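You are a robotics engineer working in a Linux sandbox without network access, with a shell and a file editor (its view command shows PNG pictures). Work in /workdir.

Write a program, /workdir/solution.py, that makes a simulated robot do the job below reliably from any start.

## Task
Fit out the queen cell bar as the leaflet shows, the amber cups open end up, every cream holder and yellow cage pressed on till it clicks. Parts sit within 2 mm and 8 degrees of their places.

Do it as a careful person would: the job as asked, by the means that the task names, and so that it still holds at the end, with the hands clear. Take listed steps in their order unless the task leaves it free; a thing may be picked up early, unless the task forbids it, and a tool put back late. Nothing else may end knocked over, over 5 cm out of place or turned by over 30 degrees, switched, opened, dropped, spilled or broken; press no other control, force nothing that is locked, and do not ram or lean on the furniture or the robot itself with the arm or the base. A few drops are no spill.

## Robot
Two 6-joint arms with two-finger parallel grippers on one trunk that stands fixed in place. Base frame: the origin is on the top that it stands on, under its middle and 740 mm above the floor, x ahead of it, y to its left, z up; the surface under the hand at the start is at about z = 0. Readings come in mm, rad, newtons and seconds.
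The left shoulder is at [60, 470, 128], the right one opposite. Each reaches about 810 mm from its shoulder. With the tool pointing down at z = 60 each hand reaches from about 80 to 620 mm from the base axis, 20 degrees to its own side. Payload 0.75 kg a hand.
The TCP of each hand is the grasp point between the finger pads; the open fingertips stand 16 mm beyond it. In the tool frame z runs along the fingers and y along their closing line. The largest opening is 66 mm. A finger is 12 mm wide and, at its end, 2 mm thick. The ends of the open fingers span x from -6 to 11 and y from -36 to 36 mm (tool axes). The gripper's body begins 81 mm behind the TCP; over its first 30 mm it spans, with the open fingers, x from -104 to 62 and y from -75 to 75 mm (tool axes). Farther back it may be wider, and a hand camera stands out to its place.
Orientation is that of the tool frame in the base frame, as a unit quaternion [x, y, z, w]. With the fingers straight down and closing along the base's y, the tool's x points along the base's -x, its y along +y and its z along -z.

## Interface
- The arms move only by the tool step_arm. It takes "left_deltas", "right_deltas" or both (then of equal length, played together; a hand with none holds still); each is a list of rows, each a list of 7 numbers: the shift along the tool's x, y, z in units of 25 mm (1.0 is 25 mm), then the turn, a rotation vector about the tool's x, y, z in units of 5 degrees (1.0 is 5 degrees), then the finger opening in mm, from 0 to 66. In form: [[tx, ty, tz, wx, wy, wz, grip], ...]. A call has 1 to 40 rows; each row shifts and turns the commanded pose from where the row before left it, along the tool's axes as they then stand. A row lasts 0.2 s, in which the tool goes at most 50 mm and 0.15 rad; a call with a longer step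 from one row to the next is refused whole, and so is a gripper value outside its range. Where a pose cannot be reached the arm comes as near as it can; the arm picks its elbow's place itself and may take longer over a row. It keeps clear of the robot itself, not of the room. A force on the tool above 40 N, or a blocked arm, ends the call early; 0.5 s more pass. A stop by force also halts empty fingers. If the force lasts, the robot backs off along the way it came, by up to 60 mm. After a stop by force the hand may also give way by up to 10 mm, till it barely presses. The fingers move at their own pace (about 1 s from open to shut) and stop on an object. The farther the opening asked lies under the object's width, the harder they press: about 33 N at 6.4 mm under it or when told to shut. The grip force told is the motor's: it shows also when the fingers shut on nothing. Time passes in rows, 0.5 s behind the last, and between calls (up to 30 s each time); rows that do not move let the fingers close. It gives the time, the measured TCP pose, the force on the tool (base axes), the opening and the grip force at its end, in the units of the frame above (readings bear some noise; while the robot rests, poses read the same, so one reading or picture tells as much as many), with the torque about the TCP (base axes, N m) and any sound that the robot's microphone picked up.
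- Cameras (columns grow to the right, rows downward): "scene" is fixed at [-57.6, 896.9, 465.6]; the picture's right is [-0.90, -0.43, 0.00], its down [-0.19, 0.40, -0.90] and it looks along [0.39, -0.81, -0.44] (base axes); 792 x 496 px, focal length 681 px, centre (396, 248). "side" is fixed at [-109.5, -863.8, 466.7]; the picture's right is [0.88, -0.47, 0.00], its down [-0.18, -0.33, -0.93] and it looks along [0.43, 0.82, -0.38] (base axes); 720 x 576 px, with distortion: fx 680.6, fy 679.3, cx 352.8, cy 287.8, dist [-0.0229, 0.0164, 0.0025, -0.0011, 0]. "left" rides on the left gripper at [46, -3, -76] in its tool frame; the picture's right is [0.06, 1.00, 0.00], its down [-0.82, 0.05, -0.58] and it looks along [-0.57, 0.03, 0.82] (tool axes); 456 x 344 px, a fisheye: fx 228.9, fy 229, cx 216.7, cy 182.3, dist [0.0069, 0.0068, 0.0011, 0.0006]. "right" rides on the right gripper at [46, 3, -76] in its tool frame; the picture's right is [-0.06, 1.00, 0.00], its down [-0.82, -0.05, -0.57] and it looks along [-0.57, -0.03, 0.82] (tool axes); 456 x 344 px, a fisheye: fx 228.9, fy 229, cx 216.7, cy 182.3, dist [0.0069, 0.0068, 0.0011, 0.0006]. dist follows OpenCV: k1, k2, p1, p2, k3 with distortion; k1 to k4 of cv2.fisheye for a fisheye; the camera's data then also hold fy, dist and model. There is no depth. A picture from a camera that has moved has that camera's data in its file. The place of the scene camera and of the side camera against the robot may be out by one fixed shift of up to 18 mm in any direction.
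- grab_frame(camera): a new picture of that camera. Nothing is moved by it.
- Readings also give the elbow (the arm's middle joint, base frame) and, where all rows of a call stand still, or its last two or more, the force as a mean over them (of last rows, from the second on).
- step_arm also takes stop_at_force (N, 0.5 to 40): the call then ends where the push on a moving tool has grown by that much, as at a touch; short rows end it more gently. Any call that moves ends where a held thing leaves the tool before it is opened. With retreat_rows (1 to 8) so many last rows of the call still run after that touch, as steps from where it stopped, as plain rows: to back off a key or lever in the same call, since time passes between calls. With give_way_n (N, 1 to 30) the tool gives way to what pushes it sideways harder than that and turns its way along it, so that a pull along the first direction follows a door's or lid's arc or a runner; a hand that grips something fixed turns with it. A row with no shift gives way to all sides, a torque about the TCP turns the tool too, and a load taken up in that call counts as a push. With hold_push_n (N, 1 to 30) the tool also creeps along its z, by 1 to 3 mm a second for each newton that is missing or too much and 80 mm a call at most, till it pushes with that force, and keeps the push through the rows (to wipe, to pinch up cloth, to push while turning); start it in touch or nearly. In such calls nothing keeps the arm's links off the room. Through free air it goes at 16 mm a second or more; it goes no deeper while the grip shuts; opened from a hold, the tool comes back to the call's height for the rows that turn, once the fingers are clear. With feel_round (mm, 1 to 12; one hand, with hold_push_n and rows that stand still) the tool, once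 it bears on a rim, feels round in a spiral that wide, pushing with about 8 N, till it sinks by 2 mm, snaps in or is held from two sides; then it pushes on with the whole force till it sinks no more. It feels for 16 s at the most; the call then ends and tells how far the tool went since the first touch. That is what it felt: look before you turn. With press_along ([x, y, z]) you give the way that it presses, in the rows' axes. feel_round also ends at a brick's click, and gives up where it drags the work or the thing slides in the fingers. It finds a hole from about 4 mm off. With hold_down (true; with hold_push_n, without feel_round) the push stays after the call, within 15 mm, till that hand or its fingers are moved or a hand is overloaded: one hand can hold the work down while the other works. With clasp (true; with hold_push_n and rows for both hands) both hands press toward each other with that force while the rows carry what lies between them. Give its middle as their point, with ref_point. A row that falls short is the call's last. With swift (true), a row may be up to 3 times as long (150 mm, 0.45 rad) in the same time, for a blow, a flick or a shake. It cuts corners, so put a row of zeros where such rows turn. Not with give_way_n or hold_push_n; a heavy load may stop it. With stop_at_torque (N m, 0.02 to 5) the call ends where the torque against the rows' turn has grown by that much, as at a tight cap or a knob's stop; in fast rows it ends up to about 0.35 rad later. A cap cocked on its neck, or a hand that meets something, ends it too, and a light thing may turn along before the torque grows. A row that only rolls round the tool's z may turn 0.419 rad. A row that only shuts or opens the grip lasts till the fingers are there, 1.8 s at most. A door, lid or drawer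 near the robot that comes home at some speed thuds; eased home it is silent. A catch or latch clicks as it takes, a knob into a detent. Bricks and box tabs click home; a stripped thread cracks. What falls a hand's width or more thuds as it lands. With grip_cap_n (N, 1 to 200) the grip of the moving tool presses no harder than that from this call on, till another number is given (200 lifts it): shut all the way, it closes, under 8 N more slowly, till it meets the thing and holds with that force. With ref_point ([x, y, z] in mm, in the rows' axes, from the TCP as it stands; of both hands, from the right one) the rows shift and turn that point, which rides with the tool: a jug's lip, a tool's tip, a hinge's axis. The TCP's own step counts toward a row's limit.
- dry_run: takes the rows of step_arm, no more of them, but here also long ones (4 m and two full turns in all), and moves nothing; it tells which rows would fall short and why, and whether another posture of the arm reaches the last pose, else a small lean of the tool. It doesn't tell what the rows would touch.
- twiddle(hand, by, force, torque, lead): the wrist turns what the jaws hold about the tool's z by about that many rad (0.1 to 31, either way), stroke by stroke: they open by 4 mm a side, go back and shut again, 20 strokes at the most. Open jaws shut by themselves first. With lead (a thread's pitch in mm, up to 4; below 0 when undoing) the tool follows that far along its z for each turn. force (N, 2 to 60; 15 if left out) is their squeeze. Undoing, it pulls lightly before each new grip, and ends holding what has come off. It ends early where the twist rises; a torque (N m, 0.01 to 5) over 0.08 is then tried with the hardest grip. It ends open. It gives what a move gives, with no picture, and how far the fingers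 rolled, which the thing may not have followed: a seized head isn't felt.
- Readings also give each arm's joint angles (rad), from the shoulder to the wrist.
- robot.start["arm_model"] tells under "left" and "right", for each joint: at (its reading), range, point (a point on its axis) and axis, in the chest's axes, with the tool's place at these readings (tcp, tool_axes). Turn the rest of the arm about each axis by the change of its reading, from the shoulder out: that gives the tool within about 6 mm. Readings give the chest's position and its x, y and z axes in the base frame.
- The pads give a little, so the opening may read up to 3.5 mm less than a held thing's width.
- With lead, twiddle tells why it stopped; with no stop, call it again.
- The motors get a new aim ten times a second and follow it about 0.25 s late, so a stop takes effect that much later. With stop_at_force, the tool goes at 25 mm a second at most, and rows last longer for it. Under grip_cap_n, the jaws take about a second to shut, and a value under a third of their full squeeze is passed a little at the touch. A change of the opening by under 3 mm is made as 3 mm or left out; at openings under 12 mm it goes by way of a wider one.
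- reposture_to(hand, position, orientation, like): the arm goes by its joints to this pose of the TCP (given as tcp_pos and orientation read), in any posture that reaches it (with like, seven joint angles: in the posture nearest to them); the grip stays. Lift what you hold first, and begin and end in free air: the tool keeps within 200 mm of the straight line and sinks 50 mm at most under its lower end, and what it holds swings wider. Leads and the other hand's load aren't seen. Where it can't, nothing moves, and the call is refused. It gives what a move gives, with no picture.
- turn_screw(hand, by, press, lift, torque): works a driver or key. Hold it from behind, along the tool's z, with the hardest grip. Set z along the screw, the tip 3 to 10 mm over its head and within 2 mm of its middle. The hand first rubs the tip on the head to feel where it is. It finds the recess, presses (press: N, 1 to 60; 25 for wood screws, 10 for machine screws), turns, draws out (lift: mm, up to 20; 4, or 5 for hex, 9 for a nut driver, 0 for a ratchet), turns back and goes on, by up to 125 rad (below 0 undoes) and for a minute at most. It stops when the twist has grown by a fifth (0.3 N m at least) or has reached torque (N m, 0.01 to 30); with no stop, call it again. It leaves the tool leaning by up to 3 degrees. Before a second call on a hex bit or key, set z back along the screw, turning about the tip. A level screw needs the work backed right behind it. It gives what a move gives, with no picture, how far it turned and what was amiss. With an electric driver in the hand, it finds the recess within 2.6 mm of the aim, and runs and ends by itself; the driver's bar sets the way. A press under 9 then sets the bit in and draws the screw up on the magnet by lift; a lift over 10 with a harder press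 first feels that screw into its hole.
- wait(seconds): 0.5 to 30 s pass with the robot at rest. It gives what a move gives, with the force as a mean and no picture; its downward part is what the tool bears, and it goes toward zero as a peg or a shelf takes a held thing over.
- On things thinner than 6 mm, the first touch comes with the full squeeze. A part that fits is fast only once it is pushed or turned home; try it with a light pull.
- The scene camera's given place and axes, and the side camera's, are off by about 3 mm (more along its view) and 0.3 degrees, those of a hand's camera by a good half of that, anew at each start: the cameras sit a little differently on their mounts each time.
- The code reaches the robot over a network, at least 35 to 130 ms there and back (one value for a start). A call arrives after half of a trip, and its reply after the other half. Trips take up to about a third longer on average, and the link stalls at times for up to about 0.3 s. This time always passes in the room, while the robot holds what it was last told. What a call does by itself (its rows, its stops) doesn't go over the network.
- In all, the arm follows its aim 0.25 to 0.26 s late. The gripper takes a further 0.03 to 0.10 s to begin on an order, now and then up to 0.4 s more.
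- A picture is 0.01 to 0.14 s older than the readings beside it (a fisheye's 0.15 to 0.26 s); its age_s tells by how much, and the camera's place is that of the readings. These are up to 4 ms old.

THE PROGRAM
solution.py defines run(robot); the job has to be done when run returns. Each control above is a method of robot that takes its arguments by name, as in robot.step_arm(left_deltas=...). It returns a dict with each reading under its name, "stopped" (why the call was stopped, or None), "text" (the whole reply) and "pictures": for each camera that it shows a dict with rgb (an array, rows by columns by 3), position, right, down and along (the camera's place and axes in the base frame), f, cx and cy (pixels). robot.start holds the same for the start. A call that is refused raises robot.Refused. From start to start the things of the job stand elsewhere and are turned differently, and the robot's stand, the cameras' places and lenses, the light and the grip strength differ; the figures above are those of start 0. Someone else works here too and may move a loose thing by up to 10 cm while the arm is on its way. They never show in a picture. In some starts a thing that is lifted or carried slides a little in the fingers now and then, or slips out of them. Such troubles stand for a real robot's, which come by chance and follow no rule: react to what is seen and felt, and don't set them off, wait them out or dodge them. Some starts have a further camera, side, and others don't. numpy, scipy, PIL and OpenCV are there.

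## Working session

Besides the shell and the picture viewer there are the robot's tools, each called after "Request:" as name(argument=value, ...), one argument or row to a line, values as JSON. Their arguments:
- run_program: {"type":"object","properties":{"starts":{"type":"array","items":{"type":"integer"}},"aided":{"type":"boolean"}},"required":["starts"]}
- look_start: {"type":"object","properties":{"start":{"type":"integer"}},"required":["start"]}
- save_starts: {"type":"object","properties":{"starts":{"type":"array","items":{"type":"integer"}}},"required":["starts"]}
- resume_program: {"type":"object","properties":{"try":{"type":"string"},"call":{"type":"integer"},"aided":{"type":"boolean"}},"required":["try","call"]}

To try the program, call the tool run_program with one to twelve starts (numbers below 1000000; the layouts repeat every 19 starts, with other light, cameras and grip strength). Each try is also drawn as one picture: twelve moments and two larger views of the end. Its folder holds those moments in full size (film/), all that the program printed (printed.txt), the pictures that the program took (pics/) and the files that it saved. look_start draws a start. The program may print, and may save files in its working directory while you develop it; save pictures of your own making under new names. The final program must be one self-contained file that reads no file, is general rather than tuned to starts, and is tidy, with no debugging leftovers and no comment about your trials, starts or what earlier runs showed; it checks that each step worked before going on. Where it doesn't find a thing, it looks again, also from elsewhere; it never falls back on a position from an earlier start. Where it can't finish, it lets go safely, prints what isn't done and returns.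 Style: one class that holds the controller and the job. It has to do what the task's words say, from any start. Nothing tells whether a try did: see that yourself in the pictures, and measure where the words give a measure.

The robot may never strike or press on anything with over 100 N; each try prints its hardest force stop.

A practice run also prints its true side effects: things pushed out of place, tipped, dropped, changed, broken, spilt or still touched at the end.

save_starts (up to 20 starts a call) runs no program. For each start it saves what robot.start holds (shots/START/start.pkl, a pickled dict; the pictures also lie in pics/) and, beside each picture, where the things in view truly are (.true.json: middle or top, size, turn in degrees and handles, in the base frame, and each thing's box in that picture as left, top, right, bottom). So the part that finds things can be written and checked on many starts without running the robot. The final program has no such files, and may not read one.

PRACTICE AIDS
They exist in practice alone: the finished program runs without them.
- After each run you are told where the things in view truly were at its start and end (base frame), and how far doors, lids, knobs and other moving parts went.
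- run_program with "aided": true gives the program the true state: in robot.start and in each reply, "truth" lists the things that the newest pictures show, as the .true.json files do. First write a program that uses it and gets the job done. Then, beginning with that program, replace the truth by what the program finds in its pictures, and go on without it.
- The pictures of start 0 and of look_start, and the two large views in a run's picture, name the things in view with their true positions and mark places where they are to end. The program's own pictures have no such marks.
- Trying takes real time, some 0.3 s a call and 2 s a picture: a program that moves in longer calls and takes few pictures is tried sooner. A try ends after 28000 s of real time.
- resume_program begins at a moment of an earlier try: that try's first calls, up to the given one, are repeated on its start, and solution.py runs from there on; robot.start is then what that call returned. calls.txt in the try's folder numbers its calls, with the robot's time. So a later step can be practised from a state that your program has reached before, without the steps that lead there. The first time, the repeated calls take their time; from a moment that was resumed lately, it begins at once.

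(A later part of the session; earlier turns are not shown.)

```bash
cd /workdir && cat src/10_head.py src/20_arm.py
```

```text
"""Fits out the queen cell bar: holders on the studs, cups in the holders, cages over the cups."""
import contextlib
import functools
import itertools
from types import SimpleNamespace as Record

import cv2
import numpy as np
from scipy import ndimage
from scipy.spatial.transform import Rotation

HANDS = ("left", "right")
MOVING_JOINTS = [0, 1, 3, 4, 5, 6]
EX, EY, UP = np.eye(3)
TOOL_DOWN = np.diag([-1.0, 1.0, -1.0])

# The arm: masses in kg, give of the joints in rad per N m, their slack in rad (bare, per N m).
LINK_MASSES = (0.8, 0.7, 0.8)
JOINT_GIVE = np.array([0.0, 3.4, 2.8, 0.0, 0.0, 0.0]) * 1e-3
JOINT_SLACK = np.array([4.8, 2.5, 6.8, 2.2, 1.5, 4.0]) * 1e-3
SLACK_PER_LOAD = np.array([0.0, 1.35, 0.0, 0.0, 0.0, 0.0]) * 1e-3
LINK_FLEX = np.array([0.0, 0.0, 1.5, 3.0, 2.5, 0.0]) * 1e-3
# How far a joint's command has to lead its reading, in rad, for each N m that it is to press with.
JOINT_YIELD = np.array([23.3, 3.8, 4.4, 100.0, 27.0, 96.0]) * 1e-3
# Spread of the calibration's unknowns: joint offsets, flex of the links, camera shift, camera turn.
CALIBRATION_SPREAD = np.r_[0.02, 0.02, 0.02, 0.05, 0.05, 0.07, 0.0007, 0.0012, 0.003, 0.003,
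                           [2.0] * 3, [0.004] * 3]

# One finger's outline as its camera sees it (tool frame, y from the pad's face, mm):
# outer knuckle, near corner of the tip, far corner of the tip, far edge of the pad.
FINGER_OUTLINE = np.array([[17.6, 19.3, -30.5], [7.6, 0.0, 18.0], [-2.0, 0.0, 18.0], [-20.6, 4.5, -43.3]])

# The hand's hull (tool frame, mm). A finger's sections: z, least x, greatest x, thickness, margin.
FINGER_SECTIONS = ((17, -5, 11, 3, 0), (7, -7, 12, 7, 1), (-5, -11, 14, 11, 2), (-18, -15, 16, 16, 3),
                   (-32, -19, 18, 21, 4), (-48, -23, 23, 27, 6), (-64, -25, 25, 32, 8))
BODY_HULL = np.array([[x, y, z, 10] for x in np.linspace(-104, 62, 9) for y in np.linspace(-75, 75, 8)
                      for z in (-81, -111, -150) if z == -81 or x in (-104, 62) or abs(y) == 75])
FINGERTIP, TIP_HALF_WIDTH = np.array([2.5, 0.0, 17.0]), 8.0
PITCHES = (-55, -45, -30, -15, 0, 15, 25, 35)
PITCH_LIMITS = (-70.0, 50.0)
APPROACH = 30.0
HARDEST_PUSH = 27
MOST_ROUNDS = 100
# Ways round an obstacle, smallest first: the arm is raised, drawn in and swung aside.
DETOURS = sorted((np.array([swing, -lift - 0.6 * fold, fold, 0, 0, 0])
                  for lift in (0, 0.06, 0.13, 0.22, 0.35, 0.5, 0.8) for fold in (0, 0.4, 0.8, 1.3)
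                  for swing in (0, -0.15, 0.15, -0.4, 0.4)), key=lambda detour: np.abs(detour) @ [3, 2, 0, 0, 0, 0])

# The jig in its own frame (y along the bar), as boxes: y of the middle, half x, half y, foot, top.
JIG_FOOT = 0.9
SOCKET_YS = (-75.0, -25.0, 25.0, 75.0)
JIG_BOXES = np.array([[0, 34.3, 144.1, 0, 19.3], [0, 13.1, 129.7, 19.3, 31.6]]
                     + [[y, 12.3, 12.35, 31.6, 32.8] for y in SOCKET_YS]
                     + [[y, 27.8, 7.8, 32.5, 34.5] for y in (-116, 116)]) + [0, 0, 0, JIG_FOOT, JIG_FOOT]
PLATE_TOP = JIG_BOXES[2, 4]

# Where the left hand looks over the table from (x, y, pitch); the right one mirrors it.
OVERVIEW_STOPS = ((260, 420, 5), (380, 450, -8), (380, 200, -8), (270, 120, 5), (150, 210, 3))
OVERVIEW_SHIFTS = (0, 0, -50, 40, -90)
HEADINGS = np.arange(-180.0, 180.0, 20.0)
PLAN_CELL = 3.0
PLAN_GRID = np.moveaxis(np.mgrid[-60:730:PLAN_CELL, -750:660:PLAN_CELL], 0, -1)
# The boards' looks and half sizes; the leaflet's half width and lean.
BOARDS = {"green": (60.0, 110.0, 2.5), "brown": (25.0, 100.0, 11.0)}
LEAFLET_HALF, LEAFLET_LEAN = 210.0, 34.0

# Light wood: lightness, redness and blueness as logarithms, and how far cameras and light may take them.
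WOOD_TONES, WOOD_TONE_SPREAD = np.array([5.1, 0.21, -0.32]), np.array([0.7, 0.16, 0.22])

# The parts, in mm about their middles, in the order in which they are fitted.
# seat: the height of a fitted part's middle over the socket plate. entry: how much higher it first meets anything.
# width: what the fingers read when they hold it. squeeze: their force. slant: how aslant it may be set down.
# holds: where along its axis the fingertips go when it stands, and when it lies.
# pixel, scale: the grain at which it is matched. least: the score of a match that is to be believed.
# vague: by how many degrees its lean in one picture may be wrong.
# profile: radius and height of each corner from the foot's middle to the top's, and the shade of the face after it.
SHAPES = {
    "holder": Record(radius=11.0, half=8.0, seat=8.0, entry=8.0, width=21.0, squeeze=200, slant=20,
                     holds=((-4, -2, 0), (0.5,)), pixel=0.5, scale=2.0, least=60, vague=9, slots=0, profile=np.array([
        [0, -0.5, -0.7], [7, -0.5, -0.8], [7, -8, 0], [11, -8, -0.45], [11, 3, -0.36], [9.5, 3, -0.2], [9.5, 6.7, -0.08],
        [8.05, 8, 0], [7.05, 8, 0], [6.1, 6.6, -0.5], [6.1, 3.5, -0.29], [0, 3.5, 0]])),
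    "cup": Record(radius=6.0, half=6.5, seat=17.8, entry=5.0, width=11.0, squeeze=12, slant=15,
                  holds=((0.5, 2), (-2.5,)), pixel=0.4, scale=2.0, least=70, vague=9, slots=0, profile=np.array([
        [0, -6.5, 0], [4.9, -6.5, -0.1], [5.5, 6.5, 0], [4, 6.5, -0.93], [3.6, -5, -1.3], [0, -5, 0]])),
    "cage": Record(radius=11.5, half=34.0, seat=45.3, entry=13.0, width=21.0, squeeze=200, slant=0,
                   holds=((12, 18), (8, 0, 18, -8, -18, 26, -26)), pixel=0.8, scale=4.0, least=700, vague=1, slots=8, profile=np.array([
        [0, 32, -0.7], [9.4, 32, -0.65], [9.4, -34, 0], [11, -34, 0], [11, -24.2, -0.15], [10.8, 26.6, 0],
        [10.8, 34, 0], [0, 34, 0]])),
}
KINDS = list(SHAPES)
# How a rendering's layers (outline, shade, normals, rim of the outline) usually show in the likeness and in
# the lightness: their strengths, the spread of these, and the picture's noise.
LAYER_MODELS = ((np.array([0.85, 0, 0, 0, 0, 0]), np.array([0.06, 0.1, 0.01, 0.01, 0.01, 0.3]), 0.25),
                (np.array([0, 1.0, 0, 0, 0.22, 0]), np.array([0.4, 0.06, 0.1, 0.1, 0.1, 0.1]), 0.2))
SLOTTED_FACE = 4


def unit(v):
    v = np.asarray(v, float)
    return v / np.maximum(np.linalg.norm(v, axis=-1, keepdims=True), 1e-12)


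def turn(vector):
    """The rotation matrix of a rotation vector."""
    return cv2.Rodrigues(np.asarray(vector, float))[0]


def turn_of(matrix):
    return Rotation.from_matrix(matrix).as_rotvec()


def about(axis, degrees):
    return turn(np.radians(degrees) * np.asarray(axis, float))


def tool_axes(heading, pitch):
    """The tool pointing down, its camera away from the heading; a pitch below 0 points it toward the heading."""
    return about(UP, heading) @ TOOL_DOWN @ about(EY, pitch)


def bearing(vector):
    return np.degrees(np.arctan2(vector[1], vector[0]))


def wrap(degrees):
    return (degrees + 180) % 360 - 180


def angle_between(a, b):
    return np.degrees(np.arccos(np.clip(np.dot(unit(a), unit(b)), -1, 1)))


def nearest_rotation(matrix):
    u, _, vt = np.linalg.svd(np.asarray(matrix, float))
    return u @ vt


def frame_of(axis):
    """Some right-handed axes whose third is this direction."""
    x, y, z = axis / np.linalg.norm(axis)
    sign = 1.0 if z >= 0 else -1.0
    k = -1 / (sign + z)
    return np.array([[1 + sign * x * x * k, x * y * k, x], [sign * x * y * k, sign + y * y * k, y], [-sign * x, -y, z]])


def rim_points(axis, radius, half):
    """Points round both ends and the middle of a cylinder."""
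    angles = np.linspace(0, 2 * np.pi, 8, endpoint=False)
    return np.array([[radius * np.cos(a), radius * np.sin(a), h] for a in angles for h in (-half, 0, half)]) @ frame_of(axis).T


def outline_of(part):
    shape = SHAPES[part.kind]
    return part.centre + rim_points(part.axis, shape.radius, shape.half)


def likely_part(kind, centre, axis, promise, doubt=5.0, known=False):
    """A loose part: how well worth a look it is, how far (mm) it may be off, and whether it has been measured."""
    return Record(kind=kind, centre=centre, axis=axis, promise=promise, doubt=doubt, known=known)


def apart(a, b):
    """The level distance between two points."""
    return np.linalg.norm((a - b)[:2])


def reach_down(kind, axis):
    """How far below its middle a part's lowest point lies."""
    return SHAPES[kind].half * abs(axis[2]) + SHAPES[kind].radius * np.hypot(*axis[:2])


def lean_of(held):
    """The pitch of the tool at which the part that it holds is upright."""
    return np.degrees(np.arctan2(held.axis[0], -held.axis[2]))


def loose_ways(axis, across, height, tilt):
    """The ways in which a part that is not held may be off."""
    return np.r_[np.c_[np.diag([across, across, height]), np.zeros((3, 3))],
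                 np.c_[np.zeros((2, 3)), frame_of(axis)[:, :2].T * tilt]]


def jacobian(function, x, steps):
    """The function's value at x and its derivatives by forward differences."""
    value = function(x)
    columns = [(function(x + step * e) - value) / step for step, e in zip(steps, np.eye(len(x)))]
    return value, np.array(columns).T


def sample(image, pixels, interpolation=cv2.INTER_LINEAR):
    pixels = np.asarray(pixels, np.float32)
    return cv2.remap(image, pixels[..., 0], pixels[..., 1], interpolation)


def to_pixels(lens, points):
    """Projects points of the camera's frame through a fisheye."""
    radius = np.maximum(np.hypot(points[..., 0], points[..., 1]), 1e-9)
    theta = np.arctan2(radius, points[..., 2])
    bent = theta * np.polyval([*lens.dist[::-1], 1.0], theta ** 2)
    return points[..., :2] * (bent / radius)[..., None] * lens.focal + lens.centre


def to_rays(lens, pixels):
    flat = (np.asarray(pixels, float) - lens.centre) / lens.focal
    bent = np.maximum(np.linalg.norm(flat, axis=-1), 1e-9)
    theta = bent
    for _ in range(8):
        theta = bent / np.polyval([*lens.dist[::-1], 1.0], theta ** 2)
    return np.concatenate([flat * (np.sin(theta) / bent)[..., None], np.cos(theta)[..., None]], -1)


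def rays_hit_box(points, eye, low, high):
    """Tells for each point whether the box lies between it and the eye."""
    way = eye - points + 1e-9
    first, second = (low - points) / way, (high - points) / way
    enter, leave = np.minimum(first, second).max(1), np.maximum(first, second).min(1)
    return (enter < leave) & (leave > 0) & (enter < 1)


def ramp(values, low, high):
    return np.clip((values - low) / (high - low), 0, 1)


def likeness(kind, tones):
    """From 0 to 1, how much each pixel's tones are those of a thing of this kind."""
    light, red, blue = np.moveaxis(tones, -1, 0)
    green = -red - 0.6 * blue
    if kind == "cage":
        return ramp(blue, -0.25, -0.8) * ramp(green, -0.05, 0.25)
    if kind == "cup":
        return np.maximum(ramp(red, 0.1, 0.3) * ramp(blue, -0.12, -0.42), ramp(red - 0.2 * np.minimum(light + 1.7, 0), 0.38, 0.5))
    if kind == "far cup":
        return np.maximum(likeness("cup", tones), 0.7 * ramp(red, 0.07, 0.2) * ramp(light, -0.8, -0.55))
    if kind == "holder":
        green = blur(green, 1.0)
        return ramp(green, 0.008, 0.028) * ramp(green, 0.16, 0.1) * ramp(red, 0.08, 0.02) * ramp(light, -2.3, -1.8)
    if kind == "far holder":
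        return opened(likeness("holder", tones) * ramp(light, -1.3, -0.9), 5)
    if kind == "green":
        return ramp(red, -0.2, -0.35) * ramp(green, 0.15, 0.3)
    if kind == "brown":
        return ramp(red, 0.1, 0.25) * ramp(blue, -0.6, -0.35)
    if kind == "table":
        return ramp(np.abs(red), 0.12, 0.06) * ramp(np.abs(blue), 0.16, 0.1) * ramp(light, -0.7, -0.5)
    if kind == "jig":
        return ramp(light, -0.35, -0.75) * ramp(red, -0.05, 0.05) - 0.4
    return ramp(blue, 0.07, 0.16) * ramp(light, -0.8, -0.5)


def render(shape, centre, axis, eye, rays, softness):
    """The layers of a part's look along rays from an eye."""
    frame = frame_of(axis)
    origin, ways = (eye - centre) @ frame, rays.reshape(-1, 3) @ frame
    flat, toward = (ways[:, :2] ** 2).sum(1), ways[:, :2] @ origin[:2]
    near = np.flatnonzero(toward ** 2 >= flat * (origin[:2] @ origin[:2] - shape.radius ** 2))
    ways, flat, toward = ways[near], flat[near], toward[near]
    corners, edges = shape.profile[:-1, :2], np.diff(shape.profile[:, :2], axis=0)
    outward, upward = unit(edges[:, ::-1] * [1, -1]).T[..., None]
    gap = outward * corners[:, :1] + upward * (corners[:, 1:] - origin[2])
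    a = outward ** 2 * flat - (upward * ways[:, 2]) ** 2 + 1e-15
    b = outward ** 2 * toward + upward * ways[:, 2] * gap
    c = outward ** 2 * (origin[:2] @ origin[:2]) - gap ** 2
    depths = (-b - np.sign(outward) * np.sqrt(np.maximum(b * b - a * c, 0))) / a
    radii = np.sqrt(np.maximum(origin[:2] @ origin[:2] + depths * (2 * toward + depths * flat), 1e-9))
    across, up = radii - corners[:, :1], origin[2] + depths * ways[:, 2] - corners[:, 1:]
    along = (across * edges[:, :1] + up * edges[:, 1:]) / (edges ** 2).sum(1, keepdims=True)
    depths[(np.abs(across * outward + up * upward) > 1e-3) | (np.abs(along - 0.5) > 0.5)] = np.inf
    hit = np.flatnonzero(depths.min(0) < np.inf)
    face = depths[:, hit].argmin(0)
    points = origin + depths[face, hit, None] * ways[hit]
    normals = np.c_[points[:, :2] / radii[face, hit, None] * outward[face], upward[face]] @ frame.T
    layers = np.zeros((rays[..., 0].size, 5), np.float32)
    ripple = np.cos(2 * np.pi * shape.slots * along[face, hit]) * (face == SLOTTED_FACE) * bool(shape.slots)
    layers[near[hit]] = np.c_[np.ones(len(hit)), shape.profile[face, 2] * (1 - ripple), normals]
    layers = blur(layers.reshape(*rays.shape[:2], 5), softness)
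    return np.dstack([layers, 4 * layers[..., 0] * (1 - layers[..., 0])])


def blur(image, sigma):
    return cv2.GaussianBlur(image, (0, 0), sigma)


def opened(image, width):
    """The image without its bright specks and lines of less than this width."""
    return cv2.morphologyEx(blur(image, 0.7), cv2.MORPH_OPEN, cv2.getStructuringElement(cv2.MORPH_ELLIPSE, (width, width)))


def match_plan(plan, pattern, reach, yaws):
    """For each cell of a plan, the best score of a pattern of weights(x, y), and the turn that gives it."""
    count = int(reach / PLAN_CELL)
    grid = np.moveaxis(np.mgrid[-count:count + 1, -count:count + 1], 0, -1) * PLAN_CELL
    patterns = [pattern(*np.moveaxis(grid @ about(UP, yaw)[:2, :2], -1, 0)).astype(np.float32) for yaw in yaws]
    scores = np.array([cv2.filter2D(plan, -1, weights, borderType=cv2.BORDER_CONSTANT) for weights in patterns])
    return scores.max(0), np.asarray(yaws)[scores.argmax(0)]


def best_match(plan, pattern, reach, yaws):
    """The score, place and turn of a pattern's best match in a plan."""
    scores, turns = match_plan(plan, pattern, reach, yaws)
    cell = np.unravel_index(scores.argmax(), scores.shape)
    return scores[cell], np.r_[PLAN_GRID[cell], 0], turns[cell]


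def slab_pattern(half_x, half_y, rim, x, y):
    """A rectangle against its surroundings."""
    outside = np.maximum(np.abs(x) - half_x, np.abs(y) - half_y)
    inner = ramp(outside, PLAN_CELL / 2, -PLAN_CELL / 2)
    outer = (1 - inner) * (outside < rim)
    return inner / inner.sum() - 1.5 * outer / outer.sum()


def leaflet_pattern(x, y):
    """The strip over the leaflet's foot against the table before and beside it."""
    strip = (x > 0) & (x < 24) & (np.abs(y) < LEAFLET_HALF)
    around = (np.abs(x) < 24) & (np.abs(y) < LEAFLET_HALF + 30) & ~strip
    return strip / strip.sum() - around / around.sum()


def jig_pattern(x, y):
    """The jig's dark base and plates against its light bar and the table."""
    x, y = np.abs(x), np.abs(y)
    base = (x < 35) & (y < 145)
    light = (x < 13) & (y < 130) & (np.abs(np.abs(y - 50) - 25) > 12)
    return (base - 2.5 * light - 0.8 * ((x < 52) & (y < 175) & ((x > 39) | (y > 150)))) / base.sum()


def box(middle, axes, half):
    return np.r_[middle, np.ravel(axes), half]


def distances(points, boxes):
    """From each point to the nearest of the boxes."""
    local = np.matmul(points - boxes[:, None, :3], boxes[:, 3:12].reshape(-1, 3, 3))
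    beyond = np.abs(local) - boxes[:, None, 12:]
    return (np.linalg.norm(np.maximum(beyond, 0), axis=-1) + np.minimum(beyond.max(-1), 0)).min(0)


def hidden(points, eye, boxes):
    """Tells for each point whether one of the boxes hides it from the eye."""
    frames = [(each[:3], each[3:12].reshape(3, 3), each[12:]) for each in boxes]
    return np.any([rays_hit_box((points - middle) @ axes, (eye - middle) @ axes, -half, half)
                   for middle, axes, half in frames], 0)


@functools.lru_cache(None)
def hand_hull(opening):
    """Spheres (x, y, z, radius) that cover the fingers and the gripper's body."""
    fingers = [[x, side * (opening / 2 + y), z, margin] for z, low, high, thickness, margin in FINGER_SECTIONS
               for x in np.linspace(low, high, 3) for y in (0, thickness) for side in (-1, 1)]
    return np.r_[fingers, BODY_HULL]


class Setback(Exception):
    """A step did not work; the job looks again and goes on."""


class QueenCellBar:
    """The controller of both arms and the job."""

    def __init__(self, robot):
        self.robot = robot
        self.reply = robot.start
        self.arms = {hand: self.build_arm(hand) for hand in HANDS}
        self.jig = None
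        self.jig_sightings = []
        self.fixtures = {}
        self.table = np.ones(PLAN_GRID.shape[:2], np.float32)
        self.parts = []
        self.misses = []
        self.clicks = 0
        self.calibrated = False
        self.sockets = [Record(y=y, stack=[]) for y in SOCKET_YS]

    # ------------------------------------------------------------------ kinematics

    def build_arm(self, hand):
        """Takes an arm's dimensions from the robot's own model."""
        start = self.robot.start
        model = start["arm_model"][hand]
        chest = np.array(start["chest axes"], float).T
        points = np.array(model["point"], float)[MOVING_JOINTS] @ chest.T + start["chest position"]
        tcp = chest @ model["tcp"] + start["chest position"]
        shoulder, elbow, wrist = points[1], points[2], points[4]
        upper = np.linalg.norm(elbow - shoulder)
        side = chest @ model["axis"][1]
        lean = np.arctan2((elbow - shoulder) @ np.cross(side, UP), (elbow - shoulder)[2])
        arm = Record(hand=hand, shoulder=shoulder, upper=upper, fore=np.linalg.norm(wrist - elbow),
                     tool=np.linalg.norm(tcp - wrist), crank=lean - model["at"][1],
                     sense=np.sign(model["axis"][0][2]), limits=np.array(model["range"])[MOVING_JOINTS],
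                     calibration=np.zeros(len(CALIBRATION_SPREAD)), finger_fit=None,
                     bias=np.zeros(6), play=np.zeros(6), grip=66.0, held=None, lens=None, table_tones=[],
                     snags=[], parked=False)
        arm.q = self.read_joints(arm)
        arm.home = self.posture(arm, shoulder * [1, 0.9, 0] + [200, 0, 300], TOOL_DOWN)
        arm.command = arm.q + self.sag(arm, arm.q)
        return arm

    @staticmethod
    def chain(arm, q):
        """The tool's place and axes at these joint angles, with a point and the axis of each joint."""
        base = turn(UP * arm.sense * q[0])
        side = base[:, 1]
        elbow = arm.shoulder + arm.upper * (base @ [np.sin(q[1] + arm.crank), 0, np.cos(q[1] + arm.crank)])
        fore = base @ turn(EY * (q[1] + q[2])) @ turn(UP * arm.sense * q[3])
        wrist = elbow + arm.fore * fore[:, 2]
        axes = fore @ turn(EY * q[4]) @ turn(UP * arm.sense * q[5])
        return (wrist + arm.tool * axes[:, 2], axes,
                np.array([arm.shoulder, arm.shoulder, elbow, wrist, wrist, wrist]),
                np.array([UP * arm.sense, side, side, fore[:, 2] * arm.sense, fore[:, 1], axes[:, 2] * arm.sense]))

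    @staticmethod
    def posture(arm, place, axes):
        """The joint angles that reach a pose, the wrist always bent the same way; None if it is too far."""
        reach = place - arm.tool * axes[:, 2] - arm.shoulder
        span, a, b = np.linalg.norm(reach), arm.upper, arm.fore
        if not abs(a - b) + 1 < span < a + b - 1e-3:
            return None
        heading, slope = np.arctan2(reach[1], reach[0]), np.arctan2(np.hypot(*reach[:2]), reach[2])
        shoulder = slope - np.arccos((a * a + span * span - b * b) / (2 * a * span)) - arm.crank
        fore = slope + np.arccos((b * b + span * span - a * a) / (2 * b * span))
        w = (turn(UP * heading) @ turn(EY * fore)).T @ axes
        return np.array([arm.sense * heading, shoulder, fore - shoulder, arm.sense * np.arctan2(w[1, 2], w[0, 2]),
                         np.arccos(np.clip(w[2, 2], -1, 1)), arm.sense * np.arctan2(w[2, 1], -w[2, 0])])

    def loads(self, arm, q):
        """The torque that the arm's own weight puts on each joint, in N m."""
        place, axes, points, joint_axes = self.chain(arm, q)
        centres = (0.4 * points[1] + 0.6 * points[2], (points[2] + points[4]) / 2, place - 110 * axes[:, 2])
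        torques = np.zeros(6)
        for mass, centre, carriers in zip(LINK_MASSES, centres, (2, 3, 6)):
            lever = (centre - points[:carriers]) * 9.81e-3 * mass
            torques[:carriers] += lever[:, 0] * joint_axes[:carriers, 1] - lever[:, 1] * joint_axes[:carriers, 0]
        return torques

    def sag(self, arm, q):
        return -JOINT_GIVE * self.loads(arm, q)

    def slack(self, arm, q):
        return JOINT_SLACK + SLACK_PER_LOAD * np.abs(self.loads(arm, q))

    def joint_errors(self, arm, q, calibration=None):
        """How far the links truly stand from the motors' readings."""
        calibration = arm.calibration if calibration is None else calibration
        return calibration[:6] + (LINK_FLEX + np.r_[0, calibration[6:10], 0]) * self.loads(arm, q)

    def pose(self, arm, q=None, calibration=None):
        """The tool's true place and axes at these readings (by default the present ones)."""
        q = arm.q if q is None else q
        return self.chain(arm, q + self.joint_errors(arm, q, calibration))[:2]

    def solve(self, arm, place, axes):
        """The readings at which the tool truly has this pose, or None."""
        q = self.posture(arm, place, axes)
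        return None if q is None else q - self.joint_errors(arm, q)

    def read_joints(self, arm):
        """The joint readings, refined by the finer reading of the tool's pose."""
        rough = np.array(self.reply[f"{arm.hand}_joint angles"], float)[MOVING_JOINTS]
        axes = Rotation.from_quat(self.reply[f"{arm.hand}_orientation"]).as_matrix()
        return self.refine_joints(arm, rough, np.array(self.reply[f"{arm.hand}_tcp_pos"], float), axes, 0.002)

    def refine_joints(self, arm, rough, place, axes, axes_spread):
        now, now_axes, points, joint_axes = self.chain(arm, rough)
        rows = np.r_[np.cross(joint_axes, now - points).T / 0.1, joint_axes.T / axes_spread, np.eye(6) / 0.002]
        gaps = np.r_[(place - now) / 0.1, turn_of(axes @ now_axes.T) / axes_spread, np.zeros(6)]
        return rough + np.linalg.lstsq(rows, gaps, rcond=None)[0]

    # ------------------------------------------------------------------ motion

    def take(self, reply):
        """Notes a reply's readings, and where each joint stands within its slack."""
        self.reply = reply
        heard = [line for line in reply["text"].splitlines() if line.startswith("heard")]
        self.clicks += any("snap" in line or "click" in line for line in heard)
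        for arm in self.arms.values():
            arm.q = self.read_joints(arm)
            lag, slack = arm.command - arm.q - self.sag(arm, arm.q), self.slack(arm, arm.q)
            arm.play = np.clip(lag - arm.bias, -slack, slack)
            arm.bias = np.clip(lag - arm.play, -0.03, 0.03)
        return reply

    @staticmethod
    def snag(arm, q, reason):
        """A setback in a posture, which is shunned from now on."""
        arm.snags.append(q)
        return Setback(reason)

    def opening(self, arm):
        return self.reply[f"{arm.hand}_opening"]

    def between(self, arm, start, end, step=30.0):
        """Joint angles evenly spaced from start to end, each a short row from the one before."""
        swing = np.abs(end - start)
        length = np.linalg.norm(self.chain(arm, end)[0] - self.chain(arm, start)[0])
        count = int(max(length / step, swing.sum() / 0.14, swing[:3].max() / 0.06)) + 1
        return list(np.linspace(start, end, count + 1)[1:])

    def send(self, arm, commands, rest=0, **options):
        """Plays a list of joint commands as rows of step_arm, then some rows that stand still."""
        knots = [arm.command, *commands]
        commands = [q for a, b in zip(knots, knots[1:]) for q in self.between(arm, a, b)] + [knots[-1]] * rest
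        for first in range(0, len(commands), 40):
            batch = commands[first:first + 40]
            poses = [self.chain(arm, q)[:2] for q in [arm.command] + batch]
            rows = [[*(axes.T @ (end - start) / 25), *(np.degrees(turn_of(axes.T @ end_axes)) / 5), arm.grip]
                    for (start, axes), (end, end_axes) in zip(poses, poses[1:])]
            reply = self.robot.step_arm(**{f"{arm.hand}_deltas": np.array(rows).tolist()}, **options)
            arm.command = batch[-1]
            self.take(reply)
            if reply["stopped"]:
                arm.command, arm.bias = arm.q, np.zeros(6)
                raise self.snag(arm, arm.q, reply["stopped"])
        return self.reply

    def aim_for(self, arm, q, motion):
        """The command that brings the joints to q, each coming from the side that its motion tells."""
        play = np.where(np.abs(motion) > 4e-4, np.sign(motion) * self.slack(arm, q), arm.play)
        return q + self.sag(arm, q) + arm.bias + play

    def glide(self, arm, place, axes=None, step=8.0):
        """Moves the tool along a straight line to a pose."""
        here, here_axes = self.pose(arm)
        swing = np.zeros(3) if axes is None else turn_of(axes @ here_axes.T)
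        count = int(max(np.linalg.norm(place - here) / step, np.linalg.norm(swing) / 0.08)) + 1
        path = [arm.q]
        for share in np.arange(1, count + 1) / count:
            q = self.solve(arm, here + share * (place - here), turn(share * swing) @ here_axes)
            if q is None or np.abs(q - path[-1]).max() > 0.6:
                raise Setback("a place is out of reach")
            path.append(q)
        return self.send(arm, [self.aim_for(arm, q, q - arm.q) for q in path[1:]])

    def reposture(self, arm, q):
        """Goes by the joints to these readings; this also makes the commanded pose known again."""
        command = q + self.sag(arm, q)
        place, axes = self.chain(arm, command)[:2]
        reply = self.robot.reposture_to(hand=arm.hand, position=place.tolist(),
                                        orientation=Rotation.from_matrix(axes).as_quat().tolist(),
                                        like=np.insert(command, 2, 0.0).tolist())
        arm.command, arm.bias = command, np.zeros(6)
        return self.take(reply)

    def settle(self, arm, place, axes, tip, tolerance=0.4, height_tolerance=1.0, tries=10):
        """Nudges the joints till a point of the tool lies where that pose would put it."""
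        goal = place + axes @ tip
        weights = np.r_[1, 1, tolerance / height_tolerance, [25.0] * 3]
        for attempt in range(tries + 1):
            here, here_axes, points, joint_axes = self.chain(arm, arm.q + self.joint_errors(arm, arm.q))
            point = here + here_axes @ tip
            error = np.r_[goal - point, turn_of(axes @ here_axes.T)]
            if attempt == tries or (np.linalg.norm(error[:2]) < tolerance and abs(error[2]) < height_tolerance
                                    and np.linalg.norm(error[3:]) < 0.025):
                return error[:3]
            rates = np.r_[np.cross(joint_axes, point - points).T, joint_axes.T] * weights[:, None]
            choices = []
            for used in itertools.product((0, 1), repeat=3):
                free = np.array(used + (1, 1, 1), bool)
                motion = np.zeros(6)
                motion[free] = np.linalg.solve(rates[:, free].T @ rates[:, free] + 30 * np.eye(free.sum()),
                                               rates[:, free].T @ (error * weights))
                reversals = (motion[:3] * arm.play[:3] < 0).sum()
                cost = ((rates @ motion - error * weights) ** 2).sum() + (0.3 * sum(used) + reversals) * tolerance ** 2
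                choices.append((cost, motion))
            motion = min(choices, key=lambda choice: choice[0])[1]
            self.send(arm, [self.aim_for(arm, arm.q + motion, motion)])

    def set_grip(self, arm, opening, **options):
        arm.grip = min(float(opening), 66.0)
        return self.send(arm, [], rest=2, **options)
```

```bash
cd /workdir && cat src/30_view.py src/40_plan.py
```

```text
    # ------------------------------------------------------------------ pictures

    def look(self, arm):
        """A picture of this hand's camera, once the arm is at rest."""
        self.send(arm, [], rest=1)
        return self.make_view(arm, self.robot.grab_frame(camera=arm.hand)["pictures"][arm.hand])

    def make_view(self, arm, picture):
        place = np.array(picture["position"], float)
        axes = nearest_rotation(np.array([picture["right"], picture["down"], picture["along"]]).T)
        image = np.asarray(picture["rgb"], np.float32)
        if arm.lens is None:
            tcp, hand_axes = self.chain(arm, arm.q)[:2]
            lens = Record(focal=np.array([picture["f"], picture["fy"]]), dist=list(picture["dist"]),
                          centre=np.array([picture["cx"], picture["cy"]]),
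                          place=hand_axes.T @ (place - tcp), axes=hand_axes.T @ axes)
            lens.rays = to_rays(lens, np.moveaxis(np.indices(image.shape[:2])[::-1], 0, -1))
            arm.lens = lens
        hand_axes = axes @ arm.lens.axes.T
        q = self.refine_joints(arm, arm.q, place - hand_axes @ arm.lens.place, hand_axes, 0.0003)
        view = self.place_view(Record(arm=arm, lens=arm.lens, q=q, image=image, opening=self.opening(arm)))
        view.tones = self.tones(view)
        return view

    def mount(self, arm, calibration=None):
        """The camera's true place and axes in the tool's frame."""
        calibration = arm.calibration if calibration is None else calibration
        return arm.lens.place + calibration[10:13], turn(calibration[13:16]) @ arm.lens.axes

    def camera_pose(self, arm, q, calibration=None):
        tcp, hand_axes = self.pose(arm, q, calibration)
        place, axes = self.mount(arm, calibration)
        return tcp + hand_axes @ place, hand_axes @ axes

    def place_view(self, view):
        """Gives a view the camera pose that the calibration now tells, and a mask of what the fingers leave free."""
        view.eye, view.axes = self.camera_pose(view.arm, view.q)
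        view.free = self.free_pixels(view.arm, view.opening, margin=1.0 if view.arm.finger_fit else 3.5)
        return view

    def tones(self, view):
        """Each pixel's lightness against that of the table, and its redness and blueness against those of wood as light."""
        red, green, blue = np.moveaxis(np.log(blur(view.image, 0.6) + 6), -1, 0)
        tones = np.stack([green, red - green, blue - green], -1)
        wood = view.free & ((view.lens.rays @ view.axes[2]) < -0.6) & (np.abs(tones - WOOD_TONES) < WOOD_TONE_SPREAD).all(-1)
        if wood.sum() > 3000 and len(view.arm.table_tones) < 9:
            view.arm.table_tones.append(np.median(tones[wood], 0))
        tones -= np.median(view.arm.table_tones or [WOOD_TONES], 0).astype(np.float32)
        even = cv2.morphologyEx(blur(green, 1.0), cv2.MORPH_GRADIENT, np.ones((5, 5))) < 0.06
        plain = tones[cv2.erode((wood & even).astype(np.uint8), np.ones((7, 7))) > 0]
        levels = np.arange(-0.2, 0.5, 0.04)
        bands = [plain[np.abs(plain[:, 0] - level) < 0.03] for level in levels]
        curve = np.array([[-0.3, 0, 0]] + [np.median(band, 0) for band in bands if len(band) > 300])
        for channel in (1, 2):
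            tones[..., channel] -= np.interp(tones[..., 0], curve[:, 0], curve[:, channel])
        return tones

    def free_pixels(self, arm, opening, margin):
        eye, axes = self.mount(arm)
        ahead = unit(axes[:, 2] * [1, 0, 1])
        frame = np.array([EY, np.cross(ahead, EY), ahead]).T
        rays = arm.lens.rays @ axes.T @ frame
        across, down = np.moveaxis(rays[..., :2] / np.maximum(rays[..., 2:], 1e-3), -1, 0)
        free = arm.lens.rays[..., 2] > np.cos(np.radians(57))
        for side in (-1, 1):
            outline = ((FINGER_OUTLINE + [0, opening / 2, 0]) * [1, side, 1] - eye) @ frame
            knuckle, near, far, heel = outline[:, :2] / outline[:, 2:] * [side, 1]
            beyond = far + 4 * (heel - far)
            slack = margin / 100
            inner = np.interp(down, [near[1], far[1], beyond[1]], [near[0], far[0], beyond[0]])
            upper = np.interp(side * across, [near[0], knuckle[0]], [near[1], knuckle[1] - 0.01])
            free &= (side * across < inner - slack) | (down < upper - slack)
        return free

    @staticmethod
    def project(view, points):
        return to_pixels(view.lens, (np.asarray(points, float) - view.eye) @ view.axes)

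    @staticmethod
    def is_free(view, pixels):
        return sample(view.free.astype(np.uint8), np.atleast_2d(pixels)[None] if np.ndim(pixels) < 3 else pixels,
                      cv2.INTER_NEAREST).reshape(np.shape(pixels)[:-1]) > 0

    def without(self, view, outlines):
        """The view with what lies within these outlines of points counted as hidden."""
        covered = np.zeros(view.free.shape, np.uint8)
        for outline in outlines:
            cv2.fillConvexPoly(covered, cv2.convexHull(self.project(view, outline).astype(np.int32)), 1)
        return Record(**{**vars(view), "free": view.free & ~ndimage.binary_dilation(covered, iterations=4)})

    @staticmethod
    def find_edges(view, pixels, normals, reach):
        """Along each normal, the offset and height of the steepest rise in brightness."""
        offsets = np.arange(-reach - 1, reach + 1.01, 0.5)
        profiles = sample(view.image[..., 1], pixels[:, None] + offsets[:, None] * normals[:, None], cv2.INTER_CUBIC)
        rises = profiles[:, 2:] - profiles[:, :-2]
        best = rises[:, 1:-1].argmax(1) + 1
        before, peak, after = (rises[np.arange(len(pixels)), best + k] for k in (-1, 0, 1))
        shift = 0.25 * (before - after) / np.minimum(before - 2 * peak + after, -1e-6)
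        return offsets[best + 1] + np.clip(shift, -0.5, 0.5), np.where((peak >= before) & (peak >= after), peak, 0)

    def fit_edges(self, view, points, tangents, brighter, camera, prior, reaches, usable):
        """Fits the six numbers of camera(x) so that the model's edges meet those in the picture."""
        def pixels_of(x, these):
            eye, axes = camera(x)
            return to_pixels(view.lens, (these - eye) @ axes)

        x = np.zeros(6)
        for reach in reaches:
            pixels = pixels_of(x, points)
            normals = unit(pixels_of(x, points + tangents) - pixels)[:, ::-1] * [1, -1]
            normals *= np.sign(((pixels_of(x, points + brighter) - pixels) * normals).sum(1))[:, None]
            offsets, rises = self.find_edges(view, pixels, normals, reach)
            tried = usable(pixels + normals * (reach + 1)) & usable(pixels - normals * (reach + 1))
            good = tried & (rises > 4)
            if good.sum() < 12:
                return None
            found = (pixels + normals * offsets[:, None])[good]
            for _ in range(4):
                gaps, rates = jacobian(lambda y: ((pixels_of(y, points[good]) - found) * normals[good]).sum(1),
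                                       x, [1e-2] * 3 + [1e-4] * 3)
                weights = 1 / (1 + (gaps / (reach / 4)) ** 2) / (0.5 * reach) ** 2
                information = rates.T @ (rates * weights[:, None])
                x = x - np.linalg.solve(information + prior, rates.T @ (gaps * weights) + prior @ x)
        close = (np.abs(gaps) < 0.7).sum()
        return Record(x=x, information=information, prior=prior, count=close, share=close / tried.sum())

    # ------------------------------------------------------------------ the jig and the calibration

    def fit_fingers(self, view):
        """Finds from the open fingers' outline how the camera sits on the gripper."""
        points, tangents, outward = [], [], []
        for side in (-1, 1):
            outline = (FINGER_OUTLINE + [0, view.opening / 2, 0]) * [1, side, 1]
            for a, b, shares, away in ((0, 1, np.linspace(0.35, 0.95, 14), EX), (1, 2, np.linspace(0.25, 0.75, 5), -side * EY),
                                       (2, 3, np.linspace(0.05, 0.8, 18), -side * EY)):
                points += [outline[a] + share * (outline[b] - outline[a]) for share in shares]
                tangents += [unit(outline[b] - outline[a])] * len(shares)
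                outward += [away] * len(shares)
        arm = view.arm
        return self.fit_edges(view, np.array(points), np.array(tangents), np.array(outward),
                              lambda x: self.mount(arm, np.r_[np.zeros(10), x]), np.diag(CALIBRATION_SPREAD[10:] ** -2),
                              (12, 6, 3, 2), lambda pixels: np.ones(len(pixels), bool))

    def jig_edges(self, eye):
        """Points on the jig's contrasting edges that an eye sees, their directions and their brighter sides."""
        base_ys = np.arange(-140, 141, 5.0)
        gap_ys = np.r_[[y + d for y in (-50, 0, 50) for d in range(-9, 10, 3)],
                       [y + d for y in (-98, 98) for d in range(-6, 7, 3)]]
        across = np.arange(-9, 10, 3.0)
        edges = [(0, 0, -1, base_ys[np.abs(base_ys) > 48], 1), (0, 0, 1, base_ys, 1)]
        for side in (-1, 1):
            edges += [(0, 1, side, np.arange(-30, 31, 5.0), 1), (1, 0, side, gap_ys, -1), (1, 1, side, across, -1)]
            edges += [(plate, 1, side, across, 1) for plate in range(2, 6)]
            for clamp in (6, 7):
                edges += [(clamp, 1, side, np.array([-25, -22, -19, 19, 22, 25]), -1),
                          (clamp, 0, side, np.arange(-5, 6, 3.3), -1)]
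        points, outward, brighter, owners = [], [], [], []
        for block, axis, side, spots, sign in edges:
            middle, half_x, half_y, foot, top = JIG_BOXES[block]
            normal = side * np.eye(3)[axis]
            face = middle * EY + normal * (half_x, half_y)[axis]
            height = foot if (eye - face) @ normal > 0 else top
            points += [face + spot * np.eye(3)[1 - axis] + height * UP for spot in spots]
            outward += [normal] * len(spots)
            brighter += [sign * normal] * len(spots)
            owners += [block] * len(spots)
        points, owners, seen = np.array(points), np.array(owners), np.ones(len(points), bool)
        stacks = [block for socket in self.sockets for block in self.stack_blocks(socket)]
        for block, (middle, half_x, half_y, foot, top) in enumerate([*JIG_BOXES, *stacks]):
            margin = np.where((owners == block) | (block < 2) | ((owners == 1) & (block < 6)), -0.2, 1.0)[:, None]
            seen &= ~rays_hit_box(points, eye, np.array([-half_x, middle - half_y, foot]) - margin,
                                  np.array([half_x, middle + half_y, top]) + margin)
        return points[seen], np.cross(UP, np.array(outward)[seen]), np.array(brighter)[seen]

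    @staticmethod
    def jig_frame(jig):
        return np.array([jig[0], jig[1], 0.0]), turn(UP * jig[2])

    def seat(self, socket, kind=None):
        """The middle of a part of this kind when it sits on a socket; without a kind, that of the plate."""
        origin, axes = self.jig_frame(self.jig)
        return origin + axes @ [0, socket.y, PLATE_TOP + (SHAPES[kind].seat if kind else 0)]

    def fit_jig(self, view, jig, spread, search=0):
        """The camera's pose in the jig's frame; spread is how far (mm, rad) it may be from the expected one."""
        origin, jig_axes = self.jig_frame(jig)
        eye, axes = jig_axes.T @ (view.eye - origin), jig_axes.T @ view.axes
        points, tangents, brighter = self.jig_edges(eye)
        if search:
            shifts = np.array(list(itertools.product(range(-search, search + 1), repeat=2)))
            sides = [to_pixels(view.lens, (points + 3 * sign * brighter - eye) @ axes) + shifts[:, None] for sign in (1, -1)]
            contrast = sample(view.image[..., 1], sides[0]) - sample(view.image[..., 1], sides[1])
            du, dv = shifts[(contrast * self.is_free(view, sides[0]) * self.is_free(view, sides[1])).sum(1).argmax()]
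            axes = axes @ turn(np.array([dv, -du, 0]) / view.lens.focal[0])
        fit = self.fit_edges(view, points, tangents, brighter, lambda x: (eye + x[:3], turn(x[3:]) @ axes),
                             np.diag(np.repeat(spread, 3) ** -2.0), (5, 4, 3, 2, 1.5) if search else (4, 2.5, 1.5),
                             lambda pixels: self.is_free(view, pixels))
        if fit is None or fit.count < 45 or fit.share < 0.6:
            return None
        fit.eye, fit.axes, fit.arm, fit.q = eye + fit.x[:3], turn(fit.x[3:]) @ axes, view.arm, view.q
        return fit

    def calibrate(self):
        """Solves for both arms' errors and the jig's place from all sightings of the jig and the fingers."""
        size = len(CALIBRATION_SPREAD)
        state = np.r_[self.arms["left"].calibration, self.arms["right"].calibration, self.jig]
        prior = np.diag(np.r_[CALIBRATION_SPREAD, CALIBRATION_SPREAD, 1e3, 1e3, 1.0] ** -2.0)
        scatter = np.diag(np.repeat([0.4, 0.0015], 3) ** 2)
        steps = np.r_[CALIBRATION_SPREAD * 1e-3, 1e-2, 1e-2, 1e-5]
        for _ in range(3):
            normal, slope = prior.copy(), prior @ np.r_[state[:-3], 0, 0, 0]
            for k, arm in enumerate(self.arms.values()):
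                if arm.finger_fit:
                    own = slice(k * size + 10, k * size + 16)
                    normal[own, own] += arm.finger_fit.information
                    slope[own] += arm.finger_fit.information @ (state[own] - arm.finger_fit.x)
            for fit in self.jig_sightings:
                def gap(unknowns):
                    eye, axes = self.camera_pose(fit.arm, fit.q, unknowns[:size])
                    origin, jig_axes = self.jig_frame(unknowns[size:])
                    return np.r_[jig_axes.T @ (eye - origin) - fit.eye, turn_of(jig_axes.T @ axes @ fit.axes.T)]

                own = np.r_[np.arange(size) + size * HANDS.index(fit.arm.hand), 2 * size + np.arange(3)]
                error, rates = jacobian(gap, state[own], steps)
                weight = np.linalg.inv(np.linalg.inv(fit.information + 1e-6 * np.eye(6)) + scatter)
                fit.misfit = error @ weight @ error
                weight /= 1 + fit.misfit / 200 if len(self.jig_sightings) > 6 and fit.settled else 1
                fit.settled = True
                normal[np.ix_(own, own)] += rates.T @ weight @ rates
                slope[own] += rates.T @ weight @ error
            state = state - np.linalg.solve(normal, slope)
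        self.arms["left"].calibration, self.arms["right"].calibration, self.jig = np.split(state, [size, 2 * size])

    def note_jig(self, fit):
        fit.settled = False
        self.jig_sightings.append(fit)
        self.calibrate()

    # ------------------------------------------------------------------ keeping clear

    def robot_boxes(self):
        """Boxes round the robot's middle post and the stands of its arms."""
        post = [box([0, 0, 0], np.eye(3), [48, 48, 55]), box([0, 0, 70], np.eye(3), [33, 33, 60]),
                box([-75, 0, 330], about(EY, -20), [22, 22, 220])]
        return post + [box(arm.shoulder * [1, 1, 0], np.eye(3), half) for arm in self.arms.values()
                       for half in ([100, 100, 15], [62, 62, 165])]

    def jig_boxes(self, blocks, margin=0.0):
        origin, axes = self.jig_frame(self.jig)
        return [box(origin + axes @ [0, y, top / 2], axes, np.array([half_x, half_y, top / 2]) + margin)
                for y, half_x, half_y, _, top in blocks]

    def obstacles(self, leave_out=None):
        """Boxes round all that stands on the table, but for one part or socket."""
        boxes = self.robot_boxes() + [each for fixture in self.fixtures.values() for each in fixture]
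        if self.jig is not None:
            boxes += self.jig_boxes(self.jig_blocks(leave_out))
        for part in self.parts:
            if part is not leave_out and part.doubt < 10:
                shape = SHAPES[part.kind]
                half = np.array([shape.radius, shape.radius, shape.half]) + part.doubt
                boxes.append(box(part.centre, frame_of(part.axis), half))
        return np.array(boxes)

    def jig_blocks(self, leave_out=None):
        """The jig's boxes, with those round its clamp screws and round what stands on each socket."""
        blocks = [*JIG_BOXES, *([y, 28, 8, 0, PLATE_TOP + 7] for y in JIG_BOXES[6:, 0])]
        return blocks + [block for socket in self.sockets if socket is not leave_out for block in self.stack_blocks(socket)]

    @staticmethod
    def stack_blocks(socket):
        shapes = [SHAPES[kind] for kind in socket.stack]
        return [[socket.y, 7, 7, PLATE_TOP, PLATE_TOP + 7]] + [
            [socket.y, shape.radius, shape.radius, PLATE_TOP, PLATE_TOP + shape.seat + shape.half] for shape in shapes]

    def levels(self, points):
        """The height of the table, board or jig under each point."""
        boxes = np.array(self.jig_boxes(self.jig_blocks()) + [self.fixtures[kind][0] for kind in BOARDS if kind in self.fixtures])
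        local = np.matmul(points - boxes[:, None, :3], boxes[:, 3:12].reshape(-1, 3, 3))
        return ((np.abs(local) < boxes[:, None, 12:])[..., :2].all(-1) * 2 * boxes[:, None, 14]).max(0)

    def clearance(self, arm, q, boxes, opening, load=None):
        """The least distance of the arm, its hand and its load from the table and the boxes; none if it meets itself."""
        place, axes, joints, _ = self.chain(arm, q + self.joint_errors(arm, q))
        hull = hand_hull(opening)
        if load:
            hull = np.r_[hull, np.insert(outline_of(load), 3, 1.0, axis=1)]
        hand = place + hull[:, :3] @ axes.T
        shoulder, elbow, wrist = joints[1], joints[2], joints[4]
        points = np.r_[hand, np.linspace(elbow, wrist, 9), np.linspace(wrist, place - 150 * axes[:, 2], 3)]
        radii = np.r_[hull[:, 3], np.full(12, 45.0)]
        room = np.minimum(points[:, 2], distances(points, boxes)) - radii
        links = np.array([box((a + b) / 2, frame_of(b - a), [20, 20, np.linalg.norm(b - a) / 2 - 30])
                          for a, b in ((shoulder, elbow), (elbow, wrist))])
        return room.min() if distances(hand[hull[:, 2] > -120], links).min() > 0 else -50.0

    def strain(self, arm, q):
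        """A cost for joints near their limits, a straight wrist or elbow, and a rolled forearm."""
        margin = min((q - arm.limits[:, 0]).min(), (arm.limits[:, 1] - q).min())
        wrist, elbow = q[4], q[2] - arm.crank
        if margin < 0.06 or wrist < 0.25 or elbow < 0.2:
            return np.inf
        return 12 * (max(0.25 - margin, 0) + max(0.5 - wrist, 0) + max(0.5 - elbow, 0)) + 0.6 * abs(q[3])

    def stance(self, arm, place, axes, boxes, opening, rise=APPROACH, least=0.5):
        """The posture, with its cost, in which the arm can go down to a pose from just above it; or None."""
        q = self.solve(arm, place, axes)
        above = self.solve(arm, place + rise * UP, axes) if rise and q is not None else q
        if above is None or np.abs(above - q).max() > 0.7:
            return None
        cost = max(self.strain(arm, q), self.strain(arm, above))
        rooms = []
        for each in [q, above] if rise else [q]:
            rooms.append(self.clearance(arm, each, boxes, opening) if cost < np.inf else -np.inf)
            if rooms[-1] < least:
                return None
        cost += max(4 - rooms[0], 0) * 0.5 + max(15 - rooms[-1], 0) * 0.1 + 0.15 * np.abs(q - arm.q).sum()
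        cost += 8 * sum(np.abs(q - snag).max() < 0.4 for snag in arm.snags)
        return Record(cost=cost, arm=arm, q=q, above=above, place=place, axes=axes, rise=rise)

    def route(self, arm, goal):
        """The corners of a clear way through the joints' space to these readings, as low as may be."""
        boxes, start = self.obstacles(), arm.q
        opening = round(max(arm.grip, self.opening(arm)))
        ends = [self.clearance(arm, q, boxes, opening, arm.held) for q in (start, goal)]
        need = min(12.0, min(ends) - 2)
        for detour in DETOURS:
            corners = [np.clip(q + detour, *(arm.limits + [0.05, -0.05]).T) for q in (start, goal)] + [goal]
            path = (q for a, b in zip([start] + corners, corners) for q in self.between(arm, a, b, step=14.0))
            if all(self.clearance(arm, q, boxes, opening, arm.held) >= need for q in path):
                return corners if detour.any() else [goal]
        raise self.snag(arm, goal, "no clear way was found")

    def travel(self, arm, goal):
        """Takes the arm through free air to these readings, the other arm being out of the way."""
        other = self.arms[HANDS[1 - HANDS.index(arm.hand)]]
        if not other.parked and goal is not arm.home:
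            self.park(other)
        arm.parked = False
        corners = self.route(arm, goal)
        self.send(arm, [self.aim_for(arm, q, q - before) for before, q in zip([arm.q] + corners, corners) for _ in range(2)])
        if np.linalg.norm(self.pose(arm)[0] - self.pose(arm, goal)[0]) > 25:
            self.reposture(arm, arm.q)
            raise self.snag(arm, goal, "the arm fell short of its goal")

    def park(self, arm):
        self.travel(arm, arm.home)
        arm.parked = True

    def vantages(self, arms, target, ranges, pitches, lean=12.0):
        """Postures from which a camera sees a point above its fingers, lean degrees off the tool's axis."""
        boxes, found = self.obstacles(), []
        sight = about(EY, -lean) @ UP
        for arm, distance, pitch, heading in itertools.product(arms, ranges, pitches, HEADINGS):
            axes = tool_axes(heading, pitch)
            place = target - axes @ (self.mount(arm)[0] + sight * distance)
            stance = self.stance(arm, place, axes, boxes, round(arm.grip), rise=0, least=12)
            if stance:
                stance.sight, stance.distance, stance.pitch = axes @ sight, distance, pitch
                found.append(stance)
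        return found
```

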